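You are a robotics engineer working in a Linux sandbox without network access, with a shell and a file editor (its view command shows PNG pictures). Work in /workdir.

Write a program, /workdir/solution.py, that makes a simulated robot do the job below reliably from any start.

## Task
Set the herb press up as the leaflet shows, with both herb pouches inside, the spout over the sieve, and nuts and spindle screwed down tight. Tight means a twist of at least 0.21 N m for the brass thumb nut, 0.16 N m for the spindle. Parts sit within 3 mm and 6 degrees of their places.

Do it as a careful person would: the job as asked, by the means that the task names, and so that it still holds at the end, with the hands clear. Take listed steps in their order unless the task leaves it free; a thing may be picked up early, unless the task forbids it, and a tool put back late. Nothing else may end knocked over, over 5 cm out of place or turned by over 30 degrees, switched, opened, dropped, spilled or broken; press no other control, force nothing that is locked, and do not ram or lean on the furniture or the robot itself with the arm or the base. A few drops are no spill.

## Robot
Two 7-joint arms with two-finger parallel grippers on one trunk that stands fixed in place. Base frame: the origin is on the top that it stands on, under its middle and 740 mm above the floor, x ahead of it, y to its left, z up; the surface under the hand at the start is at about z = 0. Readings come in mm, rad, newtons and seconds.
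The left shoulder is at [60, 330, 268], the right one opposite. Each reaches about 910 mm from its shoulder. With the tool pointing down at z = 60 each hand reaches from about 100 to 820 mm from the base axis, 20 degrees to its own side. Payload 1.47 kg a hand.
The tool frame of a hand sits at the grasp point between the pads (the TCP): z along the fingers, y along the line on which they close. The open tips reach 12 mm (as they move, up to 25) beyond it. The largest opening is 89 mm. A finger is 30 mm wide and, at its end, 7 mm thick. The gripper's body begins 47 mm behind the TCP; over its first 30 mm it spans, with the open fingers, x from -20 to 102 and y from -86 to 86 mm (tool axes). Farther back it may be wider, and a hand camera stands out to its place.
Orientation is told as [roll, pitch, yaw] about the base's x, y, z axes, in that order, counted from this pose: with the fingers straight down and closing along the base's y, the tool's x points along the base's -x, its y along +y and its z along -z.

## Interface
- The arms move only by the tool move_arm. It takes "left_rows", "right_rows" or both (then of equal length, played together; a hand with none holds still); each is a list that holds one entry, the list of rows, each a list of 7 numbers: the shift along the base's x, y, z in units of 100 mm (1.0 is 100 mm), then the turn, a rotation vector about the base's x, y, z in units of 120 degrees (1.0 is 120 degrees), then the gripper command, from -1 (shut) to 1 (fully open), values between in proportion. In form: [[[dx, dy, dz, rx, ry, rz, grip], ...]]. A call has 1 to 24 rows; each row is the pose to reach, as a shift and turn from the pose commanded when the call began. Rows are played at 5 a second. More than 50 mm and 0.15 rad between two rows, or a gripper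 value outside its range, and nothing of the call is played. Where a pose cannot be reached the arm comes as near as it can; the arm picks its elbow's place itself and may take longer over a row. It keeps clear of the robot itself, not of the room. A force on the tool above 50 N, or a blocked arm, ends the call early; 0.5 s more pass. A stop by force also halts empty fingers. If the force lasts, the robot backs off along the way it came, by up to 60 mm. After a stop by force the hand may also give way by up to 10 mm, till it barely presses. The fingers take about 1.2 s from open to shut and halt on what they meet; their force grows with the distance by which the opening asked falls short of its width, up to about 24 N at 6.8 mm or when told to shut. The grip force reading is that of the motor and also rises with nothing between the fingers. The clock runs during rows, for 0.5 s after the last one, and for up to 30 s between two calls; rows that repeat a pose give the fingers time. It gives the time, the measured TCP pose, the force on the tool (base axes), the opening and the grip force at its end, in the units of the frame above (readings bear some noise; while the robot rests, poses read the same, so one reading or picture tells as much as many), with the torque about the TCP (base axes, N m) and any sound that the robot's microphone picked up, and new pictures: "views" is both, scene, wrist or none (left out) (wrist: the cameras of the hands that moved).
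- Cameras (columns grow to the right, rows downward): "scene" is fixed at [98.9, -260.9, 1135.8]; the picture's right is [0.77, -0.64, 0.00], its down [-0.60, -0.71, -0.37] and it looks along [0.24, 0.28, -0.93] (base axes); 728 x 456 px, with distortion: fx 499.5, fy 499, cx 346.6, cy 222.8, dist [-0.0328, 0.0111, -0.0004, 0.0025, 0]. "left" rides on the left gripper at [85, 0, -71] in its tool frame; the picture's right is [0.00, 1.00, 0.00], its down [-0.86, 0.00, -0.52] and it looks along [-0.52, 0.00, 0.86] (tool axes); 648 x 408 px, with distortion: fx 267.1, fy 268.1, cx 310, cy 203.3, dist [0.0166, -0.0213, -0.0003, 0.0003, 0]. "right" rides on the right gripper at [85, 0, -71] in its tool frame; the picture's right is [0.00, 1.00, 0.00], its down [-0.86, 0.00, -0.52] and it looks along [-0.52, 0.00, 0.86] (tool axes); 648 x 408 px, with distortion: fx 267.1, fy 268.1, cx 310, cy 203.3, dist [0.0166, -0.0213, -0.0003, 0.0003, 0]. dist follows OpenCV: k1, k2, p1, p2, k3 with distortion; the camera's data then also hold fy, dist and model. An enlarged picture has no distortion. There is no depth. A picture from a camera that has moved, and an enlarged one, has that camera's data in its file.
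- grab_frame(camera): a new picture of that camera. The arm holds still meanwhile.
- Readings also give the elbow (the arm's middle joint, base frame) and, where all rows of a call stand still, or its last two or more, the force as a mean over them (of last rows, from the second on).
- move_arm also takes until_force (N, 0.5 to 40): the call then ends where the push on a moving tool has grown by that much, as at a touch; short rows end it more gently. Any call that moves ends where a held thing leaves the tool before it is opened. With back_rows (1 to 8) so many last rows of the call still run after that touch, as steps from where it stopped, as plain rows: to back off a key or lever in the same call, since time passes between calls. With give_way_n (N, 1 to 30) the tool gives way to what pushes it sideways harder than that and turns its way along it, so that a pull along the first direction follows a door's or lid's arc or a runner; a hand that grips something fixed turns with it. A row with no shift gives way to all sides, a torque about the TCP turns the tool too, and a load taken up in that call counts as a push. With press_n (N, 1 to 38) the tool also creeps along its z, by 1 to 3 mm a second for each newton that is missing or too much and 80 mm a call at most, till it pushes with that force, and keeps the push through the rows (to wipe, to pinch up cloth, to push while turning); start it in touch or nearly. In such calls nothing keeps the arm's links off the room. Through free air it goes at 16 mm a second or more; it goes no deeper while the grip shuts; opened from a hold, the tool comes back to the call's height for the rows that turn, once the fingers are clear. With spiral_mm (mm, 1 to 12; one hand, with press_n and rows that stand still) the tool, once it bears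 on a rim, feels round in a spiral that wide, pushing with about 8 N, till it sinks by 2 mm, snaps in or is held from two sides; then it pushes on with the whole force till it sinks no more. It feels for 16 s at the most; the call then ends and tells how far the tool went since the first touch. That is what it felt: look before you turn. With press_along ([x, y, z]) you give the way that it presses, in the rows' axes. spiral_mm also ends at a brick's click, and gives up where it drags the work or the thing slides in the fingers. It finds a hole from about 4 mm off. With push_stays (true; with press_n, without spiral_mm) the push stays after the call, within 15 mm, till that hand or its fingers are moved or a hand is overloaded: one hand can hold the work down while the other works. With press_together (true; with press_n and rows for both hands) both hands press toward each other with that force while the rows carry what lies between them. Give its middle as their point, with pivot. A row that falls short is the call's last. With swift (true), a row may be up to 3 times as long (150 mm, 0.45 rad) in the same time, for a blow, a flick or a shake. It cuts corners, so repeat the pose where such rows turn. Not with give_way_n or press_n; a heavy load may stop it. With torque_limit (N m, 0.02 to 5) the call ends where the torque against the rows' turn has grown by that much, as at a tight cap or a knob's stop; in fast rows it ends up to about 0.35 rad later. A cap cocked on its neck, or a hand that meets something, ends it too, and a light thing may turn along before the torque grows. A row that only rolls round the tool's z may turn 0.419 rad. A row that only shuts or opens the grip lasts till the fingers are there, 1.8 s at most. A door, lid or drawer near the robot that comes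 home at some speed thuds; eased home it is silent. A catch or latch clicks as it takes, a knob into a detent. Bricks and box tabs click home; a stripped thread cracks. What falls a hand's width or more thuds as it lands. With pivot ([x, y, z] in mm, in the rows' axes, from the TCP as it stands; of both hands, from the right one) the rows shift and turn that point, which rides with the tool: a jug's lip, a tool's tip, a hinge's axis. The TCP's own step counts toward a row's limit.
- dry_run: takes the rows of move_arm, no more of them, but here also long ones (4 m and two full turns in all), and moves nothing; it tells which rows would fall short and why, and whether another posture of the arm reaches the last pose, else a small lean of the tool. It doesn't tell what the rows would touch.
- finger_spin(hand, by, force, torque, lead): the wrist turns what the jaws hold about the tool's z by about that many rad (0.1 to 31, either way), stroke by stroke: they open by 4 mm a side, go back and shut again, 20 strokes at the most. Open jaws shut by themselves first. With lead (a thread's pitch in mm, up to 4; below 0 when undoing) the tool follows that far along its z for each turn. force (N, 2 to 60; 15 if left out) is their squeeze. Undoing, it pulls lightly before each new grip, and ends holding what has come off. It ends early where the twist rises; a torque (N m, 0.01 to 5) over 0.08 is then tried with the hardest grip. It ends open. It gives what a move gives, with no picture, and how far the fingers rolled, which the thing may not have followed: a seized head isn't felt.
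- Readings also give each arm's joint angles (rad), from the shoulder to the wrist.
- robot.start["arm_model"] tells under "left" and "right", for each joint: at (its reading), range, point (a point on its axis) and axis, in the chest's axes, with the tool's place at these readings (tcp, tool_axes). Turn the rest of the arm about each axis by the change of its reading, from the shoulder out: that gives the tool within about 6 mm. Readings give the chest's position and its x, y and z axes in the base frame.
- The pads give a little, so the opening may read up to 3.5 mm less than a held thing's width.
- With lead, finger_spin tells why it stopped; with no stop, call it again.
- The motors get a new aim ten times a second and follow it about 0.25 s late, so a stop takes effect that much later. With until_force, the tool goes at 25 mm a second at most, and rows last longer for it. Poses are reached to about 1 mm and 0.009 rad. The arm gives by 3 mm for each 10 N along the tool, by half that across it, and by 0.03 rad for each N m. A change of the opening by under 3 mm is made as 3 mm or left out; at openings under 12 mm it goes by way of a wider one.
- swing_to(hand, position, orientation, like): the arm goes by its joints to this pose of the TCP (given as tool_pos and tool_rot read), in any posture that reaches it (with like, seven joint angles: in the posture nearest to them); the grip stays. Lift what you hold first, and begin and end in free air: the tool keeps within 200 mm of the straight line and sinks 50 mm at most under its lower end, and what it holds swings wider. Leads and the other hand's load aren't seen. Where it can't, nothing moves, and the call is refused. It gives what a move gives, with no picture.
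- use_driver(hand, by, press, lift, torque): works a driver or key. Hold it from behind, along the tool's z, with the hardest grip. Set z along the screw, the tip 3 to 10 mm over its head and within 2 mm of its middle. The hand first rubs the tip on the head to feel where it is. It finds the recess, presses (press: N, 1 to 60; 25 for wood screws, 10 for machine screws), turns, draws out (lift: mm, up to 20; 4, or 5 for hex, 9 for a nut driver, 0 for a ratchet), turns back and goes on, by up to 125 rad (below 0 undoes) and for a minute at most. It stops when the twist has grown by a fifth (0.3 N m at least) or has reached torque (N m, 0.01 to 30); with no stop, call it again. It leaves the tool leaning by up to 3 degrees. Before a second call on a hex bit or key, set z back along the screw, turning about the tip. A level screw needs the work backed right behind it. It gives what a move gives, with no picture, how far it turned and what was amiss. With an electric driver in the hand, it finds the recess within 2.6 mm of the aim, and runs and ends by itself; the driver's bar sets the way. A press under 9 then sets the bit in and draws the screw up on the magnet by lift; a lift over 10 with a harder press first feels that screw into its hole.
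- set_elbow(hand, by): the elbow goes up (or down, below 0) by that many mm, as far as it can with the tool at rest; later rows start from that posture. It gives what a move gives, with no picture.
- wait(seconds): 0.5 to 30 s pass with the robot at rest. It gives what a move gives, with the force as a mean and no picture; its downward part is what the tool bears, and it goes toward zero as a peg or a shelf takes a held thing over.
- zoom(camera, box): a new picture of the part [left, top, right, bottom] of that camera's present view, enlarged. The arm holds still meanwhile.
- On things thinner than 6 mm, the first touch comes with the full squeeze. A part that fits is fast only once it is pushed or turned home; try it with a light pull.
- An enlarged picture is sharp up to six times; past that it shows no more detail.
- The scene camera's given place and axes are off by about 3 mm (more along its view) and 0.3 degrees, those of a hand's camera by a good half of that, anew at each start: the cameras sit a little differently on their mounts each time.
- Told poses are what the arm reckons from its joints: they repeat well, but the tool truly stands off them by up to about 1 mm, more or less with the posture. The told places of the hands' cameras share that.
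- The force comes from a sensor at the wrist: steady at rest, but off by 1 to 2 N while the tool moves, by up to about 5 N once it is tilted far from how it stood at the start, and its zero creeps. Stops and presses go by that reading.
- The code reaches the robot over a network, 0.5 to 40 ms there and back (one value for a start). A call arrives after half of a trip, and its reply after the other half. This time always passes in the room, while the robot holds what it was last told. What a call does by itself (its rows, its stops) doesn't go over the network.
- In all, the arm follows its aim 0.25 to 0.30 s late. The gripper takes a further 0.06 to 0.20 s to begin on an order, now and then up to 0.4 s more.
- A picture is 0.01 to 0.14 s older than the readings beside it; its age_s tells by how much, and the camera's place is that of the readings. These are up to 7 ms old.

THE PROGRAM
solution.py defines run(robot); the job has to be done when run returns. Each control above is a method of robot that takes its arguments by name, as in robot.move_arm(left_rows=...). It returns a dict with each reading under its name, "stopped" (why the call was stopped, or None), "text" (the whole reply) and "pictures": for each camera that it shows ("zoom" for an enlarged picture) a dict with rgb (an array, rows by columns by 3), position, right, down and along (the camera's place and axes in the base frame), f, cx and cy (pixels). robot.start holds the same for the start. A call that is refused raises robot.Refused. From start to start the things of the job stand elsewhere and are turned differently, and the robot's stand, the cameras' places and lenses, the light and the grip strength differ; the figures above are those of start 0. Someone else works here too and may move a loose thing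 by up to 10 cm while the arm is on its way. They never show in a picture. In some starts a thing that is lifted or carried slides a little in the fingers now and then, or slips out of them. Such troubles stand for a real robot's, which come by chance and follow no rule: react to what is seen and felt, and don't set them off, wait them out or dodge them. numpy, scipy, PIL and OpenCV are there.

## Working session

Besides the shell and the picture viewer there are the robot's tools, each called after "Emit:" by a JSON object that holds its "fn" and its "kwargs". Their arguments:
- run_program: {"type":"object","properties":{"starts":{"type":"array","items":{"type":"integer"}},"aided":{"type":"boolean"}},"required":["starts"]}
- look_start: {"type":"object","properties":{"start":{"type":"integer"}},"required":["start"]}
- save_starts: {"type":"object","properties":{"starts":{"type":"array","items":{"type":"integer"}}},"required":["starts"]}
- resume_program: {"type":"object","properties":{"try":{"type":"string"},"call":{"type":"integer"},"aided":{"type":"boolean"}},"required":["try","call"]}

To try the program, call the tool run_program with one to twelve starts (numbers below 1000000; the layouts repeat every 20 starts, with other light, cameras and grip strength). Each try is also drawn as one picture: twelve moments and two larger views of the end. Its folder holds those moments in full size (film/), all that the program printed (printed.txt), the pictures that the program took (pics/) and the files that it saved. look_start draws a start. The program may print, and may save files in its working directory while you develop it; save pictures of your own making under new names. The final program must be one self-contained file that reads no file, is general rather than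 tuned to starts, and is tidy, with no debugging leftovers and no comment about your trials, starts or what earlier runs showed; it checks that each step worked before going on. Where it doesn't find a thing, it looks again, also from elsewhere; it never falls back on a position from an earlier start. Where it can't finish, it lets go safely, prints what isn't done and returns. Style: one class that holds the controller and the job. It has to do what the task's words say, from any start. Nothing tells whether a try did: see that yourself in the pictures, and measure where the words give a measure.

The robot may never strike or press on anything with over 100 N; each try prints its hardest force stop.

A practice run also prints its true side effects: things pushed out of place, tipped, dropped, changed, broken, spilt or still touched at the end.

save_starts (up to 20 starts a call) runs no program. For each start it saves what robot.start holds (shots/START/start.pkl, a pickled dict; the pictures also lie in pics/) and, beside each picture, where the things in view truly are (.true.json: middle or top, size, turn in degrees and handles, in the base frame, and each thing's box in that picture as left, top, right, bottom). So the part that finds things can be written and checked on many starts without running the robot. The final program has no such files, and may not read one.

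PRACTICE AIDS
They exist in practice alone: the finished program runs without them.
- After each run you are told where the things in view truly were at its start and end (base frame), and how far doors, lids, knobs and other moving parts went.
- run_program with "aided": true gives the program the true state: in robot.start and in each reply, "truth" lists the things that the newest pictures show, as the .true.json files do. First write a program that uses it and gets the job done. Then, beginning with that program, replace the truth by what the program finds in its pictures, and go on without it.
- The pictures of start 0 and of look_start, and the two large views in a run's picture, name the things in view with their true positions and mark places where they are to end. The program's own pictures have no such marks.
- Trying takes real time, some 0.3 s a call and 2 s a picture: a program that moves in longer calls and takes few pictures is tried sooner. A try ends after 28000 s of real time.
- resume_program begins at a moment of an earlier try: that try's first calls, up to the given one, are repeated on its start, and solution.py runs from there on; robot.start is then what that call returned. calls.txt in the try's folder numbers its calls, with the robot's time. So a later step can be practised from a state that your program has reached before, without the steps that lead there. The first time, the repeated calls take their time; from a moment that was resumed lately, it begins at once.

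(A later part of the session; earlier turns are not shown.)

```bash
cd /workdir; ls; wc -l src/*.py dev/*.py; cat src/00_head.py
```

```text
build.sh
dev
pics
runs
shots
solution.py
src
start0
   148 src/00_head.py
   223 src/10_vision.py
   259 src/12_shapes.py
   143 src/14_steps.py
   336 src/20_arm.py
   164 src/30_survey.py
   174 src/40_sight.py
   460 src/50_job.py
    13 dev/an1.py
    12 dev/an10.py
     9 dev/an11.py
    10 dev/an12.py
    25 dev/an13.py
    21 dev/an14.py
    15 dev/an15.py
    11 dev/an16.py
    31 dev/an17.py
    16 dev/an18.py
     8 dev/an19.py
     8 dev/an2.py
    17 dev/an20.py
    16 dev/an21.py
     8 dev/an22.py
    13 dev/an23.py
    21 dev/an24.py
    16 dev/an25.py
    15 dev/an26.py
    13 dev/an27.py
    16 dev/an28.py
    13 dev/an29.py
    22 dev/an3.py
    11 dev/an30.py
    10 dev/an31.py
    22 dev/an32.py
    19 dev/an33.py
    18 dev/an34.py
    13 dev/an35.py
     8 dev/an36.py
    12 dev/an4.py
    15 dev/an5.py
    19 dev/an6.py
    11 dev/an7.py
    22 dev/an8.py
     8 dev/an9.py
    15 dev/base0.py
     4 dev/callno.py
    19 dev/data.py
     8 dev/ed.py
    30 dev/ev_survey.py
    22 dev/fake.py
    11 dev/fr_set.py
    52 dev/geo.py
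     9 dev/geo1.py
    44 dev/geo2.py
    14 dev/geo3.py
    17 dev/geo4.py
    21 dev/geo5.py
    18 dev/geo6.py
    25 dev/geo7.py
     7 dev/geo8.py
    11 dev/lay.py
    16 dev/lint.py
    19 dev/ly_ev.py
    37 dev/ly_set.py
    15 dev/mont.py
    12 dev/multi.py
    38 dev/ovl.py
    12 dev/po_set.py
    10 dev/pr1.py
    16 dev/pr_set.py
    54 dev/refine.py
    12 dev/room.py
    10 dev/show.py
    32 dev/sp1.py
    35 dev/sp2.py
    15 dev/sp3.py
    30 dev/sp4.py
    26 dev/sp5.py
    15 dev/spin_set.py
     8 dev/st.py
    25 dev/t_bias.py
    24 dev/t_drop.py
    55 dev/t_flip.py
     5 dev/t_job.py
    21 dev/t_nudge.py
    71 dev/t_plan.py
    12 dev/t_pouch.py
    21 dev/t_right.py
    27 dev/t_survey.py
    46 dev/t_tip.py
     7 dev/t_x.py
    52 dev/tail_common.py
    20 dev/tri.py
    28 dev/vz.py
  3597 total
import contextlib
import functools
import itertools
from types import SimpleNamespace as Rec

import cv2
import numpy as np
from scipy import ndimage
from scipy.spatial.transform import Rotation

HANDS = ("left", "right")
OTHER = {"left": "right", "right": "left"}
UP = np.array([0.0, 0.0, 1.0])
DOWNWARD = np.diag([-1.0, 1.0, -1.0])       # tool axes at roll = pitch = yaw = 0
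FULL_OPENING = 89.0

# Balls that cover the right arm with all joints at zero: link, x, y, z from the shoulder, radius.
# The left arm is its mirror image.
ARM_BALLS = np.array([
    (0, 0, 0, -230, 62), (0, 0, 0, -160, 52), (1, 0, 0, -80, 52), (1, 0, 15, 0, 60),
    (2, 0, 85, 0, 60), (2, 0, 85, 60, 54), (2, 0, 55, 125, 58), (2, 0, 0, 150, 54), (2, 0, 0, 195, 50),
    (3, 25, 0, 245, 52), (3, 52, 5, 293, 60), (4, 52, -85, 293, 56), (4, 25, -85, 345, 50),
    (4, -10, -50, 400, 56), (4, -25, 0, 420, 52), (4, -25, 0, 470, 47), (5, -25, -15, 520, 48),
    (5, -25, -55, 575, 44), (5, -25, -60, 635, 46), (6, -25, 0, 635, 50), (6, -101, 0, 625, 50),
    (6, -101, 0, 690, 42)], float)
HAND_BALLS = np.array([(0, 0, -90, 90), (0, 0, -20, 70), (85, 0, -85, 40)], float)
PARKED_BALLS = np.array([(0, 0, -230, 62), (0, 0, -160, 52), (0, 0, -80, 52), (0, 0, 0, 135), (0, 0, 110, 125)], float)
ARM_MARGIN = 14.0
WRIST_ROLL = 2.8
SWIVELS = (0.0, 0.45, -0.45, 0.9, -0.9)
TRAVEL_FLOOR = 50.0                         # swings pass over loose parts, wherever these may have been put


def require(condition, complaint):
    if not condition:
        raise RuntimeError(complaint)


def turn(vector):
    """Rotation matrix of a rotation vector."""
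    return Rotation.from_rotvec(vector).as_matrix()


def yawed(angle):
    return turn(UP * angle)


def turn_between(first, second):
    """Rotation vector that takes the first axes to the second."""
    return Rotation.from_matrix(second @ np.swapaxes(first, -1, -2)).as_rotvec()


def pose(axes, origin):
    matrix = np.eye(4)
    matrix[:3, :3], matrix[:3, 3] = axes, origin
    return matrix


def heading(matrix):
    return np.arctan2(matrix[1, 0], matrix[0, 0])


def lean(matrix):
    """Angle between the z axis and the vertical."""
    return np.arccos(np.clip(matrix[2, 2], -1, 1))


def shifted(matrix, shift):
    return pose(matrix[:3, :3], matrix[:3, 3] + shift)


def alike(first, second):
    """Whether two poses are nearly the same."""
    return np.linalg.norm((first - second)[:3, 3]) < 15 and np.linalg.norm(turn_between(first[:3, :3], second[:3, :3])) < 0.45


def apply(matrix, points):
    return np.asarray(points, float) @ matrix[:3, :3].T + matrix[:3, 3]


def box(xs, ys, zs, frame=np.eye(4)):
    spans = np.array([xs, ys, zs], float)
    return Rec(round=False, bore=0, frame=frame @ pose(np.eye(3), spans.mean(1)), half=np.ptp(spans, axis=1) / 2)


def cylinder(radius, zs, x=0, y=0, bore=0, frame=np.eye(4)):
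    solid = box((x - radius, x + radius), (y - radius, y + radius), zs, frame)
    solid.round, solid.bore = True, bore
    return solid


def placed(matrix, solids):
    return [Rec(**{**vars(solid), "frame": matrix @ solid.frame}) for solid in solids]


def distance_to(solid, points):
    """Signed distance of points from a box or cylinder."""
    local = np.abs((points - solid.frame[:3, 3]) @ solid.frame[:3, :3])
    x, y, z = local[..., 0], local[..., 1], local[..., 2] - solid.half[2]
    if solid.round:
        radius = np.hypot(x, y)
        x = np.maximum(radius - solid.half[0], solid.bore - radius if solid.bore else -np.inf)
        return np.hypot(np.maximum(x, 0), np.maximum(z, 0)) + np.minimum(np.maximum(x, z), 0)
    x, y = x - solid.half[0], y - solid.half[1]
    outside = np.sqrt(np.maximum(x, 0) ** 2 + np.maximum(y, 0) ** 2 + np.maximum(z, 0) ** 2)
    return outside + np.minimum(np.maximum(np.maximum(x, y), z), 0)


def ball_gap(first, first_radii, second, second_radii):
    """The least gap between two sets of balls, for each row of such sets."""
    squares = (first ** 2).sum(-1)[..., None] + (second ** 2).sum(-1)[..., None, :] - 2 * first @ np.swapaxes(second, -1, -2)
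    return (np.sqrt(np.abs(squares)) - np.reshape(first_radii, (-1, 1)) - second_radii).min((-1, -2))


def surface_points(solid, step):
    """Points on the edges and faces of a solid, about step apart."""
    ticks = [np.linspace(-h, h, int(np.ceil(2 * h / step)) + 1) for h in solid.half]
    if solid.round:
        angles = np.linspace(0, 2 * np.pi, max(8, 3 * len(ticks[0])), endpoint=False)
        points = np.array([(solid.half[0] * np.cos(a), solid.half[0] * np.sin(a), z)
                           for a in angles for z in ticks[2]])
    else:
        points = np.array(list(itertools.product(*ticks)))
        points = points[np.isclose(np.abs(points), solid.half).any(1)]
    return apply(solid.frame, points)


def tip_reach(opening):
    """How far the finger tips stand beyond the TCP: they swing on 55 mm links."""
    return np.sqrt(55.0 ** 2 - (opening / 2 - 9) ** 2) - 30.0


def hand_solids(opening):
    """The hand in tool axes; the two finger ends come first."""
    inner, tip = opening / 2, tip_reach(opening)
    layers = [(15, inner, inner + 7, tip - 12, tip), (15, inner, inner + 14, tip - 45, tip - 12),
              (19, inner / 2, inner + 26, -60, tip - 45), (10, 40, inner / 2 + 64, -88, -42)]
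    fingers = [box((-x, x), (side * y0, side * y1), (z0, z1)) for x, y0, y1, z0, z1 in layers for side in (1, -1)]
    return fingers + [box((-21, 21), (-54, 54), (-78, -47)), box((-32, 32), (-52, 52), (-150, -78)),
                      cylinder(42, (-180, -120)), box((-62, -30), (-19, 19), (-126, -90)),
                      box((74, 114), (-17, 17), (-104, -62)), box((30, 80), (-8, 8), (-140, -90))]


@functools.cache
def hand_points(opening):
    return [surface_points(solid, 11 if i < 4 else 24) for i, solid in enumerate(hand_solids(opening))]
```

```bash
cd /workdir; cat src/10_vision.py
```

```text
# ---------------------------------------------------------------------- models and pictures

def strokes(points, directions):
    """Edge points, each with a second point a little farther along the edge."""
    return np.stack([points, points + 0.1 * directions / np.linalg.norm(directions, axis=-1, keepdims=True)])


def ring(radius, z, x=0, y=0, lobes=0.0):
    angles = np.linspace(0, 2 * np.pi, int(np.clip(2.6 * radius, 14, 90)), endpoint=False) + [[0], [1e-3]]
    radii = radius + lobes * np.cos(6 * angles)
    points = np.stack([x + radii * np.cos(angles), y + radii * np.sin(angles), np.full_like(angles, z)], -1)
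    return strokes(points[0], points[1] - points[0])


def line(start, end):
    span = np.subtract(end, start)
    count = int(np.clip(np.linalg.norm(span) / 3, 2, 30))
    return strokes(start + span * ((np.arange(count) + 0.5) / count)[:, None], span)


def rectangle(xs, ys, z):
    corners = [(xs[0], ys[0], z), (xs[1], ys[0], z), (xs[1], ys[1], z), (xs[0], ys[1], z)]
    return np.hstack([line(corners[i - 1], corners[i]) for i in range(4)])


def chord(start, ray, radius):
    """Where rays enter and leave an endless cylinder about the z axis."""
    a, b = (ray[:, :2] ** 2).sum(1) + 1e-12, (start[:, :2] * ray[:, :2]).sum(1)
    square = b * b - a * ((start[:, :2] ** 2).sum(1) - radius ** 2)
    half = np.where(square > 0, np.sqrt(np.abs(square)) / a, -np.inf)
    return -b / a - half, -b / a + half


def hidden(solids, points, eye, grow):
    """Which points the solids, grown by so much, hide from the eye."""
    result = np.zeros(len(points), bool)
    for solid in solids:
        start, ray = (points - solid.frame[:3, 3]) @ solid.frame[:3, :3], (eye - points) @ solid.frame[:3, :3]
        half = solid.half + grow
        cuts = (np.array([-half, half])[:, None] - start) / (ray + 1e-12)
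        near, far = np.maximum(cuts.min(0).max(1), 0), np.minimum(cuts.max(0).min(1), 1)
        if solid.round:
            first, last = chord(start, ray, half[0])
            near, far = np.maximum(near, first), np.minimum(far, last)
        if solid.bore:
            first, last = chord(start, ray, solid.bore - grow)
            far[(first <= near) & (last >= far)] = -1
        result |= near < far
    return result


def camera_pose(picture):
    axes = np.array([picture[key] for key in ("right", "down", "along")]).T
    return pose(Rotation.from_matrix(axes).as_matrix(), picture["position"])


def make_shot(picture, mount):
    """A picture with its camera, its colours (brightness, red, yellow) and the directions of its edges."""
    rgb = picture["rgb"].astype(np.float32)
    image = cv2.GaussianBlur(np.log(rgb + 25), (0, 0), 0.9)
    colour = np.log(cv2.GaussianBlur(rgb, (0, 0), 0.8) + 10) @ np.float32([[1 / 3, 1, 0], [1 / 3, -1, 1], [1 / 3, 0, -1]])
    grey = (np.abs(colour[..., 1]) < 0.17) & (np.abs(colour[..., 2] - 0.05) < 0.22) & (colour[..., 0] > 4.2)
    colour -= np.median(colour[grey][::7], axis=0) if grey.sum() > 1000 else np.float32([5, 0, 0.05])
    gx, gy = (cv2.Sobel(image, cv2.CV_32F, *order, scale=1 / 8) for order in ((1, 0), (0, 1)))
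    power = (gx * gx + gy * gy).sum(2)
    field = np.dstack([(gx * gx - gy * gy).sum(2), 2 * (gx * gy).sum(2)])
    soft = sum((cv2.GaussianBlur(slope, (0, 0), 3) ** 2).sum(2) for slope in (gx, gy))
    sharp = (power - soft).clip(0) / (power + 5 * np.median(power) + 6e-5)
    field *= (sharp / (power + 1e-9))[..., None]
    areas = [(-2 * colour[..., 0] - 0.9).clip(0, 1), cv2.GaussianBlur((np.sqrt(power) / 0.12).clip(0, 1) * sharp, (0, 0), 1.2)]
    told = camera_pose(picture)
    return Rec(told=told, camera=told @ mount, focal=picture["f"], centre=np.array([picture["cx"], picture["cy"]]),
               size=np.array(image.shape[1::-1]), image=image, colour=colour, areas=areas,
               field=functools.cache(lambda spread: cv2.GaussianBlur(field, (0, 0), spread) if spread > 1 else field))


def project(shot, points):
    local = (points - shot.camera[:3, 3]) @ shot.camera[:3, :3]
    return local[..., :2] / np.maximum(local[..., 2:], 1e-3) * shot.focal + shot.centre


def in_view(shot, points, screens=()):
    pixels = project(shot, points)
    seen = ((pixels > 2) & (pixels < shot.size - 3)).all(1)
    seen[seen] = ~hidden([*shot.screens, *screens], points[seen], shot.camera[:3, 3], 0.8)
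    return seen


def sample(image, pixels):
    """Values of the image at a table of pixels."""
    return np.concatenate([cv2.remap(image, part, None, cv2.INTER_LINEAR)
                           for part in np.array_split(pixels.astype(np.float32), len(pixels) // 30000 + 1)])


def visible_edges(shot, shape, place, screens=()):
    """The shape's edges that show in the picture, and what share they are of those that face the camera."""
    eye = apply(np.linalg.inv(place), shot.camera[:3, 3])
    edges = list(shape.edges)
    for solid in shape.sides:
        x, y, _ = apply(np.linalg.inv(solid.frame), eye)
        radius, _, half = solid.half
        for sign in (1, -1) if np.hypot(x, y) > radius else ():
            angle = np.arctan2(y, x) + sign * np.arccos(radius / np.hypot(x, y))
            x0, y0 = radius * np.cos(angle), radius * np.sin(angle)
            edges.append(apply(solid.frame, line((x0, y0, -half), (x0, y0, half))))
    edges = np.hstack(edges)
    edges = edges[:, ~hidden(shape.solids, edges[0], eye, -0.35)]
    if abs(place[2, 2]) < 0.9 and not shape.areas:      # rims that are seen edge on count only once
        cells = project(shot, apply(place, edges[0])) / shot.focal * np.linalg.norm(eye) // 2
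        edges = edges[:, np.unique(cells @ [1, 1e4], return_index=True)[1]]
    seen = in_view(shot, apply(place, edges[0]), screens)
    return edges[:, seen], seen.mean()


def edge_score(shot, edges, shifts, blur=0.0):
    """How well the picture's edges follow these (-1 to 1), for each shift of them; blur is in mm."""
    first, second = project(shot, edges)
    angle = 2 * np.arctan2(*(second - first).T[::-1])
    spread = blur * shot.focal / np.linalg.norm(edges[0].mean(0) - shot.camera[:3, 3])
    values = sample(shot.field(round(2 * spread) / 2), project(shot, edges[0] + shifts[:, None]))
    return -(values[..., 0] * np.cos(angle) + values[..., 1] * np.sin(angle)).mean(1)


def colour_score(shot, shape, points):
    """How well the picture has the shape's colour (0 to 1) at each row of points."""
    values = sample(shot.colour, project(shot, points))
    outside = np.maximum(shape.colour[0] - values, values - shape.colour[1]).clip(0) / [0.2, 0.05, 0.08]
    return np.exp(-(outside ** 2).sum(2)).mean(1)


def area_score(shot, shape, place, shifts, screens):
    """How dark and how ribbed the picture is where the shape is so (0 to 1), for each shift."""
    total = np.zeros(len(shifts))
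    for image, (points, covers) in zip(shot.areas, shape.areas):
        points = apply(place, points)
        seen = in_view(shot, points, [*screens, *placed(place, covers)])
        values = sample(image, project(shot, points + shifts[:, None]))
        total += np.where(seen, values, 0.5).mean(1) / 2
    return total


def grid(reach, step):
    """Shifts along x, y and z within the given reach for each."""
    ticks = [np.arange(-(r // step), r // step + 1) * step for r in reach]
    return np.stack(np.meshgrid(*ticks, indexing="ij"), -1).reshape(-1, 3)


def search(shot, shape, places, reach, step, screens=(), axes=np.eye(3)):
    """The best of the places, each tried all over a grid along the axes."""
    shifts, best, best_score = grid(reach, step) @ axes.T, places[0], -np.inf
    for place in places:
        edges, _ = visible_edges(shot, shape, place, screens)
        if edges.shape[1] > 10:
            scores = edge_score(shot, apply(place, edges), shifts, step / 3)
            scores += area_score(shot, shape, place, shifts, screens)
            if scores.max() > best_score:
                best, best_score = shifted(place, shifts[scores.argmax()]), scores.max()
    return best


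def nearest_edges(shot, edges, reach):
    """For each edge point: its normal in the picture, how far off the picture's edge lies and if there is one."""
    first, second = project(shot, edges)
    along = (second - first) / np.linalg.norm(second - first, axis=1, keepdims=True).clip(1e-9)
    normal = along[:, ::-1] * [1, -1]
    ticks = np.arange(-reach - 1, reach + 1.1, 0.5)
    across = first[:, None] + ticks[:, None] * normal[:, None]
    profile = sum(sample(shot.image, across + side * along[:, None]) for side in (-1.5, 0, 1.5)) / 3
    slope = np.linalg.norm(profile[:, 2:] - profile[:, :-2], axis=2)
    before, middle, after, ticks = slope[:, :-2], slope[:, 1:-1], slope[:, 2:], ticks[2:-2]
    worth = ((middle >= before) & (middle > after)) * np.minimum(middle, 0.08) * np.exp(-1.4 * (ticks / reach) ** 2)
    pick = np.arange(len(first)), worth.argmax(1)
    bend = np.minimum(before[pick] - 2 * middle[pick] + after[pick], -1e-9)
    found = (worth[pick] > 0) & (middle[pick] > 0.016)
    return normal, np.where(found, ticks[pick[1]] + 0.25 * (before[pick] - after[pick]) / bend, 0), found


def fit(shots, shape, place, spread, screens=(), mount_spread=(1e-4,) * 6, pivot=None):
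    """Fit the shape's place to the pictures' edges; spread is how far it may be off: x, y, z, turns about the pivot.

    With mount_spread the camera's seat on the hand is fitted as well, and the shots' cameras follow it.
    """
    middle = apply(place, shape.middle) if pivot is None else pivot
    prior = 1 / np.array([*spread, *mount_spread]) ** 2
    start, cameras, change = place, [shot.camera for shot in shots], np.zeros(12)
    for reach in (5, 3.5, 2.5, 2, 1.5):
        rates, misses = [np.zeros((0, 12))], [np.zeros(0)]
        for shot in shots:
            edges = apply(place, visible_edges(shot, shape, place, screens)[0])
            if edges.shape[1]:
                normal, offset, found = nearest_edges(shot, edges, reach)
                local = apply(np.linalg.inv(shot.camera), edges[0])
                push = np.column_stack([normal, -(normal * local[:, :2]).sum(1) / local[:, 2]])
                push *= shot.focal / local[:, 2:]
                world = push @ shot.camera[:3, :3].T
                rates.append(np.hstack([world, np.cross(edges[0] - middle, world), -push, -np.cross(local, push)])[found])
                misses.append(offset[found])
        rates, misses, step = np.vstack(rates), np.concatenate(misses), np.zeros(12)
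        for _ in range(6):
            weights = 0.3 / (1 + ((misses - rates @ step) / (reach / 2.5)) ** 2) ** 2
            step = np.linalg.solve(rates.T @ (rates * weights[:, None]) + np.diag(prior),
                                   rates.T @ (weights * misses) - prior * change)
        change += step
        axes = turn(change[3:6])
        place = pose(axes, middle + change[:3] - axes @ middle) @ start
        for shot, camera in zip(shots, cameras):
            shot.camera = camera @ pose(turn(change[9:]), change[6:9])
    return place


def judge(shot, shape, place, screens=()):
    """How well the picture bears out the shape at that place (0 to 1), and how much of it is in view."""
    edges, share = visible_edges(shot, shape, place, screens)
    if edges.shape[1] < 12:
        return 0.0, 0.0
    edges = apply(place, edges)
    still = np.zeros((1, 3))
    score = np.sqrt(nearest_edges(shot, edges, 1.5)[2].mean() * edge_score(shot, edges, still)[0].clip(0))
    if shape.areas:
        score = (score + area_score(shot, shape, place, still, screens)[0]) / 1.8
    return float(score), share
```

```bash
cd /workdir; cat src/12_shapes.py
```

```text
def tipped(bounds, middle, tilt):
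    """The place of a thing that rests on the bench tipped by the tilt, with its middle over the origin."""
    axes = turn([0, -tilt, 0]) @ yawed(np.pi / 2 if tilt else 0)
    return pose(axes, -(axes @ middle) * [1, 1, 0] - (bounds @ axes[2]).min() * UP) if tilt else np.eye(4)


def make_shape(solids, edges, sides=None, colour=None, patch=None, turns=0, tilts=(0,), perches=(), areas=(),
               middle=None, marks=None):
    """A thing's model, standing upright on the origin.

    solids hide and obstruct; edges, and the outlines of the round sides, are what pictures show of it;
    areas, if given, are points that look dark and points that look ribbed, each with what may cover them.
    Its colour shows along the patch. It looks the same after each whole turn / turns (0: after any turn).
    It can rest on the bench at the tilts (degrees, the usual one first), and on the wooden block at the perches.
    marks, if given, are edges that only one of its two faces has.
    """
    bounds = np.vstack([surface_points(solid, 10) for solid in solids])
    middle = (bounds.min(0) + bounds.max(0)) / 2 if middle is None else middle
    return Rec(solids=solids, edges=edges, sides=[s for s in solids if s.round] if sides is None else sides,
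               colour=np.array(colour, float), patch=patch, turns=turns, perches=perches, areas=areas, middle=middle,
               marks=marks, bounds=bounds, rests=[tipped(bounds, middle, tilt) for tilt in np.radians(tilts)])


# Lowest and highest brightness, redness and yellowness, against the bench.
GREY = (-0.5, -0.08, -0.13), (0.8, 0.04, 0.04)
WHITE = (-0.05, -0.06, -0.10), (1.2, 0.05, 0.04)
BLACK = (-2.5, -0.10, -0.16), (-0.68, 0.05, 0.04)
RED = (-1.1, 0.45, -0.15), (0.2, 1.6, 0.25)
OLIVE = (-0.65, 0.06, 0.20), (0.05, 0.13, 0.36)
BRASS = (-0.8, 0.10, 0.55), (0.7, 0.32, 1.3)
GREEN = (-1.0, -0.55, 0.02), (-0.1, -0.22, 0.20)

POST_Y, BEAKER_X = 68.0, -79.4
SPOUT = pose(turn([0, np.pi / 2 + 0.19, 0]), [46, 0, 10])
LUGS = [pose(yawed(np.pi / 6 + k * np.pi / 3), [0, 0, 0]) for k in range(6)]
LOBES = [cylinder(5, (71.5, 86.5), 20.8 * np.cos(k * np.pi / 3), 20.8 * np.sin(k * np.pi / 3)) for k in range(6)]
SHANK = cylinder(5.5, (2, 71.5))
BOARD = pose(turn([0, 0.484, 0]), [0, 0, 0])

# What to keep clear of, from the press: the back wall, the left wall, the display stand and its steps.
ROOM = [box((353, 900), (-2000, 2000), (0, 2000)), box((-2000, 900), (600, 1200), (0, 2000)),
        box((-130, 110), (-1500, -488), (0, 22)), box((80, 110), (-1500, -488), (0, 90)),
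        box((-130, 110), (-1500, -545), (0, 160))]

FIXTURES = {"leaflet": Rec(near=(150, -270, 0), reach=(60, 90, 0)), "block": Rec(near=(90, -290, 0), reach=(45, 45, 0))}


def raised(height):
    return pose(np.eye(3), height * UP)


SHAPES = {
    "frame": make_shape(
        [box((-110, 55), (-88, 88), (0, 12)), cylinder(47.3, (12, 64.5)), cylinder(52, (57, 69), bore=48),
         cylinder(27, (12, 18), x=BEAKER_X, bore=24),
         *(cylinder(radius, zs, y=y) for y in (POST_Y, -POST_Y) for radius, zs in ((8, (12, 165)), (3.8, (165, 190))))],
        [ring(52.1, 68.9), ring(48.4, 68.9), ring(47.2, 64.9), *(rectangle((-110, 55), (-88, 88), z) for z in (2.3, 12)),
         ring(27, 17.8, x=BEAKER_X), ring(24.1, 17.6, x=BEAKER_X), ring(23.1, 14.1, x=BEAKER_X),
         *(ring(radius, z, y=y) for y in (POST_Y, -POST_Y) for radius, z in ((8, 165), (3, 190)))],
        sides=[cylinder(radius, zs, y=y) for y in (POST_Y, -POST_Y) for radius, zs in ((8, (30, 165)), (3.8, (167, 188)))],
        colour=GREEN, patch=ring(40, 64), turns=1),
    "block": make_shape(
        [box((-20, 20), (-25, 125), (0, 30))],
        [ring(7, 30), *(rectangle((-20, 20), (-25, 125), z) for z in (0, 29.5)),
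         *(line((x, y, 0), (x, y, 30)) for x in (-20, 20) for y in (-25, 125))]),
    "leaflet": make_shape(
        [box((0, 3), (-210, 210), (0, 300), BOARD), box((60, 200), (-210, 210), (0, 110))],
        [apply(BOARD, line((0, y0, z0), (0, y1, z1))) for y0, z0, y1, z1 in
         ((-210, 3.5, 0, 3.5), (0, 3.5, 210, 3.5), (-210, 3, -210, 150), (210, 3, 210, 150),
          (-84, 14, -84, 85), (-157, 14, -157, 85), (-84, 85, -157, 85))]),
    "beaker": make_shape(
        [cylinder(22, (0, 36), bore=19.3), cylinder(20, (0, 2.5))], [ring(22, 36), ring(19.3, 36), ring(22, 2), ring(20.6, 0)],
        sides=[cylinder(22, (0, 36))], colour=WHITE, patch=ring(20.6, 36), tilts=(0, 90, 180)),
    "sieve": make_shape(
        [cylinder(23.4, (9, 21), bore=20.8), cylinder(20.8, (9, 12), bore=15.4), cylinder(17.5, (0, 9))],
        [ring(23.4, 21), ring(20.8, 21), ring(23.4, 9.9), ring(15.4, 12), ring(17.2, 0), ring(15.8, 0)],
        sides=[cylinder(23.4, (9, 21))],
        colour=RED, patch=ring(22, 21), tilts=(0, 90, 180)),
    "pan": make_shape(
        [cylinder(46, (0, 24), bore=43.25), cylinder(43.25, (0, 3)), cylinder(4, (0, 31), frame=SPOUT)],
        [ring(45.95, 24), ring(43.3, 24), ring(46, 0.5), ring(2.9, 9.3), apply(SPOUT, ring(4, 31)),
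         *(apply(lug, rectangle((31, 34), (-3.5, 3.5), 8.2)) for lug in LUGS)],
        sides=[cylinder(46, (0, 24))] + 3 * [cylinder(4, (2, 31), frame=SPOUT)],
        colour=GREY, patch=ring(44.6, 24), turns=1),
    "disc": make_shape(
        [cylinder(24.5, (0, 9), bore=3.6)], [ring(24.4, 8.8), ring(24.45, 1), ring(3.6, 8.9)],
        colour=BLACK, patch=ring(21, 9), tilts=(0, 90, 180), marks=np.hstack([ring(r, 9) for r in (10.8, 15.8, 20.8)])),
    "sleeve": make_shape(
        [cylinder(29, (0, 62), bore=25.9)], [ring(29, 62), ring(25.9, 62), ring(29, 0.2)],
        colour=GREY, patch=ring(27.3, 62), tilts=(0, 90)),
    "pouch": make_shape(
        [cylinder(22.9, (3, 18))], [ring(22.3, 18), ring(22.6, 3)], colour=OLIVE, patch=ring(18, 20), tilts=(0, 90)),
    "plunger": make_shape(
        [cylinder(25, (0, 7.5)), cylinder(11, (7.5, 36))], [ring(25, 7.5), ring(25, 0.8), ring(10.3, 36)],
        colour=WHITE, patch=ring(20, 7.5), tilts=(0, 116.5, 180)),
    "crossbar": make_shape(
        [box((-14, 14), (-85, 85), (0, 16))],
        [ring(12.1, 16), ring(6.35, 16), rectangle((-14, 14), (-85, 85), 16), rectangle((-14, 14), (-85, 85), 0),
         ring(4.5, 16, y=POST_Y), ring(4.5, 16, y=-POST_Y)],
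        colour=GREEN, patch=ring(15, 16), turns=2),
    "nut": make_shape(
        [cylinder(14.7, (5, 16), bore=4.35), cylinder(9, (0, 5), bore=4.35)],
        [ring(14.35, 15.8), ring(14.7, 5.2), ring(4.35, 16), ring(9, 0)], marks=ring(9, 0),
        sides=[cylinder(14.7, (5, 15))], colour=BRASS, patch=ring(11, 16), tilts=(0, 90, 180), perches=(raised(30),)),
    "spindle": make_shape(
        [SHANK, cylinder(21.3, (71.5, 86.5)), *LOBES], [ring(23.4, 86.5, lobes=2.2), ring(23.6, 71.2, lobes=2.2)] + 2 * [ring(5.3, 1)],
        sides=[SHANK, *LOBES], colour=BLACK, patch=ring(11, 79), turns=1,
        areas=((np.vstack([ring(21.5, z, lobes=2)[0, ::2] for z in (71, 87)]), []),
               (line((0, 0, 0), (0, 0, 56))[0], [cylinder(23, (70, 88))])),
        tilts=(90, 76, 180), perches=(raised(4),), middle=79 * UP),
}

# From close by and from the side, the crests of the spindle's thread show.
SHAPES["threaded"] = make_shape(
    SHAPES["spindle"].solids,
    [ring(23, 86.55, lobes=2.4), ring(23, 71.15, lobes=2.4), ring(4.1, 0.15), *(ring(5.9, 4 + 3.97 * k) for k in range(16))],
    sides=SHAPES["spindle"].sides, areas=SHAPES["spindle"].areas, turns=1, tilts=range(76, 93, 2), middle=79 * UP)



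def patch_of(kind, place):
    """Points at which a thing at that place shows its colour, whichever way it heads."""
    shape = SHAPES[kind]
    return apply(place, shape.patch[0] if abs(place[2, 2]) > 0.9 or shape.turns else ring(4, 0)[0] + shape.middle)


def swivelled(shape, place, angles):
    """The place turned by each of the angles about the vertical through the shape's middle."""
    middle = apply(place, shape.middle)
    return [pose(yawed(angle), middle - yawed(angle) @ middle) @ place for angle in angles]


def turned_over(shape, place):
    return place @ pose(np.diag([1.0, -1.0, -1.0]), 2 * shape.middle * UP)


def likely_spots(shot, kind, rest, spots):
    """The spots where the picture has the colour and some edges of this kind of thing resting so, the likeliest first."""
    shape, patch, standing = SHAPES[kind], patch_of(kind, rest), abs(rest[2, 2]) > 0.9
    patch, spots = patch[::len(patch) // 12], spots[in_view(shot, spots + patch.mean(0))]
    for points, least in ((patch[::3], 0.2), (patch, 0.5)):
        scores = colour_score(shot, shape, points + spots[:, None]) if len(spots) else np.zeros(0)
        spots, scores = spots[scores > least], scores[scores > least]
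    if len(spots) and kind != "spindle":
        if standing:
            rim = shape.edges[0] if rest[2, 2] > 0 else min(shape.edges, key=lambda edge: edge[0, 0, 2])
            lines = edge_score(shot, apply(rest, rim[:, ::2]), spots, 1.2)
        else:
            around = apply(rest, shape.middle) + grid((27, 27, 0), 6)
            lines = 4 * sample(cv2.GaussianBlur(shot.areas[1], (0, 0), 3), project(shot, around + spots[:, None])).mean(1)
        spots, scores = spots[lines > 0.15], (scores + lines)[lines > 0.15]
    while len(spots):
        gaps = np.linalg.norm(spots - spots[scores.argmax()], axis=1)
        spot = spots[(gaps < 22) & (scores > scores.max() - 0.12)].mean(0)
        yield spot
        left = gaps > 30 if standing or kind == "spindle" else np.linalg.norm(spots - spot, axis=1) > 23
        spots, scores = spots[left], scores[left]


def rated(shot, kind, place, screens):
    """A sighting, scored by its edges, its colour and how much of it is in view."""
    score, share = judge(shot, SHAPES[kind], place, screens)
    tint = colour_score(shot, SHAPES[kind], patch_of(kind, place)[None])[0]
    return Rec(kind=kind, place=place, eye=shot.camera[:3, 3], propped=False,
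               score=(share > 0.5) * score * min(1, 0.5 + 0.7 * tint) * (0.6 + 0.4 * share))


def sightings(shot, kind, rest, spots, screens):
    """Where the picture shows something like this kind of thing, resting so on one of the spots."""
    shape, found, standing = SHAPES[kind], [], abs(rest[2, 2]) > 0.9
    heads, tumbled = shape.turns or not standing, not standing and kind != "spindle"
    for spot in itertools.islice(likely_spots(shot, kind, rest, spots), 9 if tumbled else 4):
        if not in_view(shot, patch_of(kind, rest) + spot, screens).any():
            continue
        near = [solid for solid in screens if hidden([solid], spot[None], shot.camera[:3, 3], 130)[0]]
        starts = [[shifted(rest, spot)]]
        if heads:
            angles = np.arange(0, 2 * np.pi / (6 if standing and kind == "spindle" else heads), 0.09)
            reach = 12 if kind == "spindle" else 3 if standing else 24
            starts = [search(shot, shape, [pose(yawed(a), spot) @ rest for a in fan], (reach, reach, 0), 3,
                             near if shape.areas else ()) for fan in np.array_split(angles, 5 if tumbled else 1)]
            starts = [swivelled(shape, start, np.arange(-0.075, 0.08, 0.025)) for start in starts]
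        for guesses in starts:
            place, tilt = search(shot, shape, guesses, (6, 6, 0), 1.5, near), 0.1 if kind == "spindle" else 0.002
            place = fit([shot], shape, place, (5, 5, 0.7, tilt, tilt, 0.1 if heads else 1e-4), near)
            found.append(rated(shot, kind, place, near))
    return found


def without_edges(shot, things):
    """The shot with the edges of known things (pairs of shape and place) wiped out."""
    wiped, solids = np.ones(shot.size[::-1], np.float32), [solid for shape, place in things for solid in placed(place, shape.solids)]
    for shape, place in things:
        points = apply(place, visible_edges(shot, shape, place)[0][0])
        for point in points[~hidden(solids, points, shot.camera[:3, 3], -1.5)]:
            radius = 1.7 * shot.focal / np.linalg.norm(point - shot.camera[:3, 3])
            cv2.circle(wiped, np.round(project(shot, point)).astype(int), round(radius), 0, -1)
    field = shot.field(0) * wiped[..., None]
    return Rec(**{**vars(shot), "field": functools.cache(lambda spread: cv2.GaussianBlur(field, (0, 0), max(spread, 0.1)))})


def reliefs(solids, centre):
    """Maps of the solids' height round the centre, 2 mm to a pixel: of the low ones, and with those that overhang them."""
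    ground, maps = grid((220, 220, 0), 2) + centre, []
    for ceiling in (160, 260):
        heights = np.zeros(len(ground), np.float32)
        for solid in solids:
            low, high = np.sort(surface_points(solid, 1000)[:, 2])[[0, -1]]
            if low < ceiling and high < 260:
                under = distance_to(solid, ground + solid.frame[2, 3] * UP) < 2.5
                heights[under] = np.maximum(heights[under], high)
        maps.append(heights.reshape(221, 221).T.copy())
    return maps


def propped_sightings(shot, kind, centre, things):
    """Where the picture shows this kind of thing near the centre, lying at any angle on or against the known things."""
    screens, wiped = [solid for shape, place in things for solid in placed(place, shape.solids)], without_edges(shot, things)
    shape, maps, spots, starts = SHAPES[kind], reliefs(screens, centre), grid((120, 120, 0), 3), []
    near = sample(cv2.dilate(maps[1], np.ones((27, 27))), spots[None, :, :2] / 2 + 110)[0] > 0
    for axes in (yawed(a) @ turn([0, tilt, 0]) for tilt in np.linspace(0, np.pi, 13)
                 for a in np.linspace(0, 2 * np.pi, max(1, round(24 * np.sin(tilt))), endpoint=False)):
        place = pose(axes, centre - axes @ shape.middle)
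        outline = apply(place, shape.bounds) - centre
        shifts = np.unique(np.vstack([
            spots[near] + (sample(heights, (spots[near, None] + outline)[..., :2] / 2 + 110) - outline[:, 2]).max(1)[:, None] * UP
            for heights in maps]), axis=0)
        shifts = shifts[(shifts[:, 2] + outline[:, 2].min() > 1) | (abs(axes[2, 2]) < 0.99)]
        shifts = shifts[in_view(shot, shifts + centre)]
        patch = patch_of(kind, place)
        shifts = shifts[colour_score(shot, shape, patch[::len(patch) // 6] + shifts[:, None]) > 0.3] if len(shifts) else shifts
        edges = visible_edges(shot, shape, shifted(place, shifts.mean(0)))[0] if len(shifts) else np.zeros((2, 0, 3))
        if edges.shape[1] > 10:
            scores = edge_score(wiped, apply(place, edges[:, ::1 + edges.shape[1] // 70]), shifts, 1.2)
            starts += [(scores[i], shifted(place, shifts[i])) for i in np.argsort(-scores)[:1]]
    found = []
    for _, start in sorted(starts, key=lambda start: -start[0])[:14]:
        rolls = np.arange(0, 2 * np.pi / (6 if kind == "spindle" else 1), 0.12) if shape.turns else [0]
        place = search(shot, shape, [start @ pose(yawed(a), (0, 0, 0)) for a in rolls], (3, 3, 3), 1.5, screens)
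        for _ in range(2):
            place = fit([shot], shape, place, (3, 3, 3, 0.1, 0.1, 0.1), screens)
        plain, fresh = (rated(some, kind, place, screens) for some in (shot, wiped))
        found.append(Rec(**{**vars(plain), "score": min(plain.score, 1.4 * fresh.score), "propped": True}))
    return found


def overlaps(sighting, kind, place):
    """Whether the sighting lay inside a thing of that kind at that place, or mostly on it as its camera saw it."""
    rays = apply(sighting.place, SHAPES[sighting.kind].patch[0]) - sighting.eye
    ground = sighting.eye - rays * sighting.eye[2] / rays[:, 2:]
    solids = [Rec(**{**vars(solid), "bore": 0}) for solid in placed(place, SHAPES[kind].solids)]
    middle = apply(sighting.place, SHAPES[sighting.kind].middle) * [1, 1, 0] + (place[2, 3] + 3) * UP
    return hidden(solids, ground, sighting.eye, 3).mean() > 0.5 or min(distance_to(s, middle) for s in solids) < 5


def kind_of(name):
    return name.split()[0]
```

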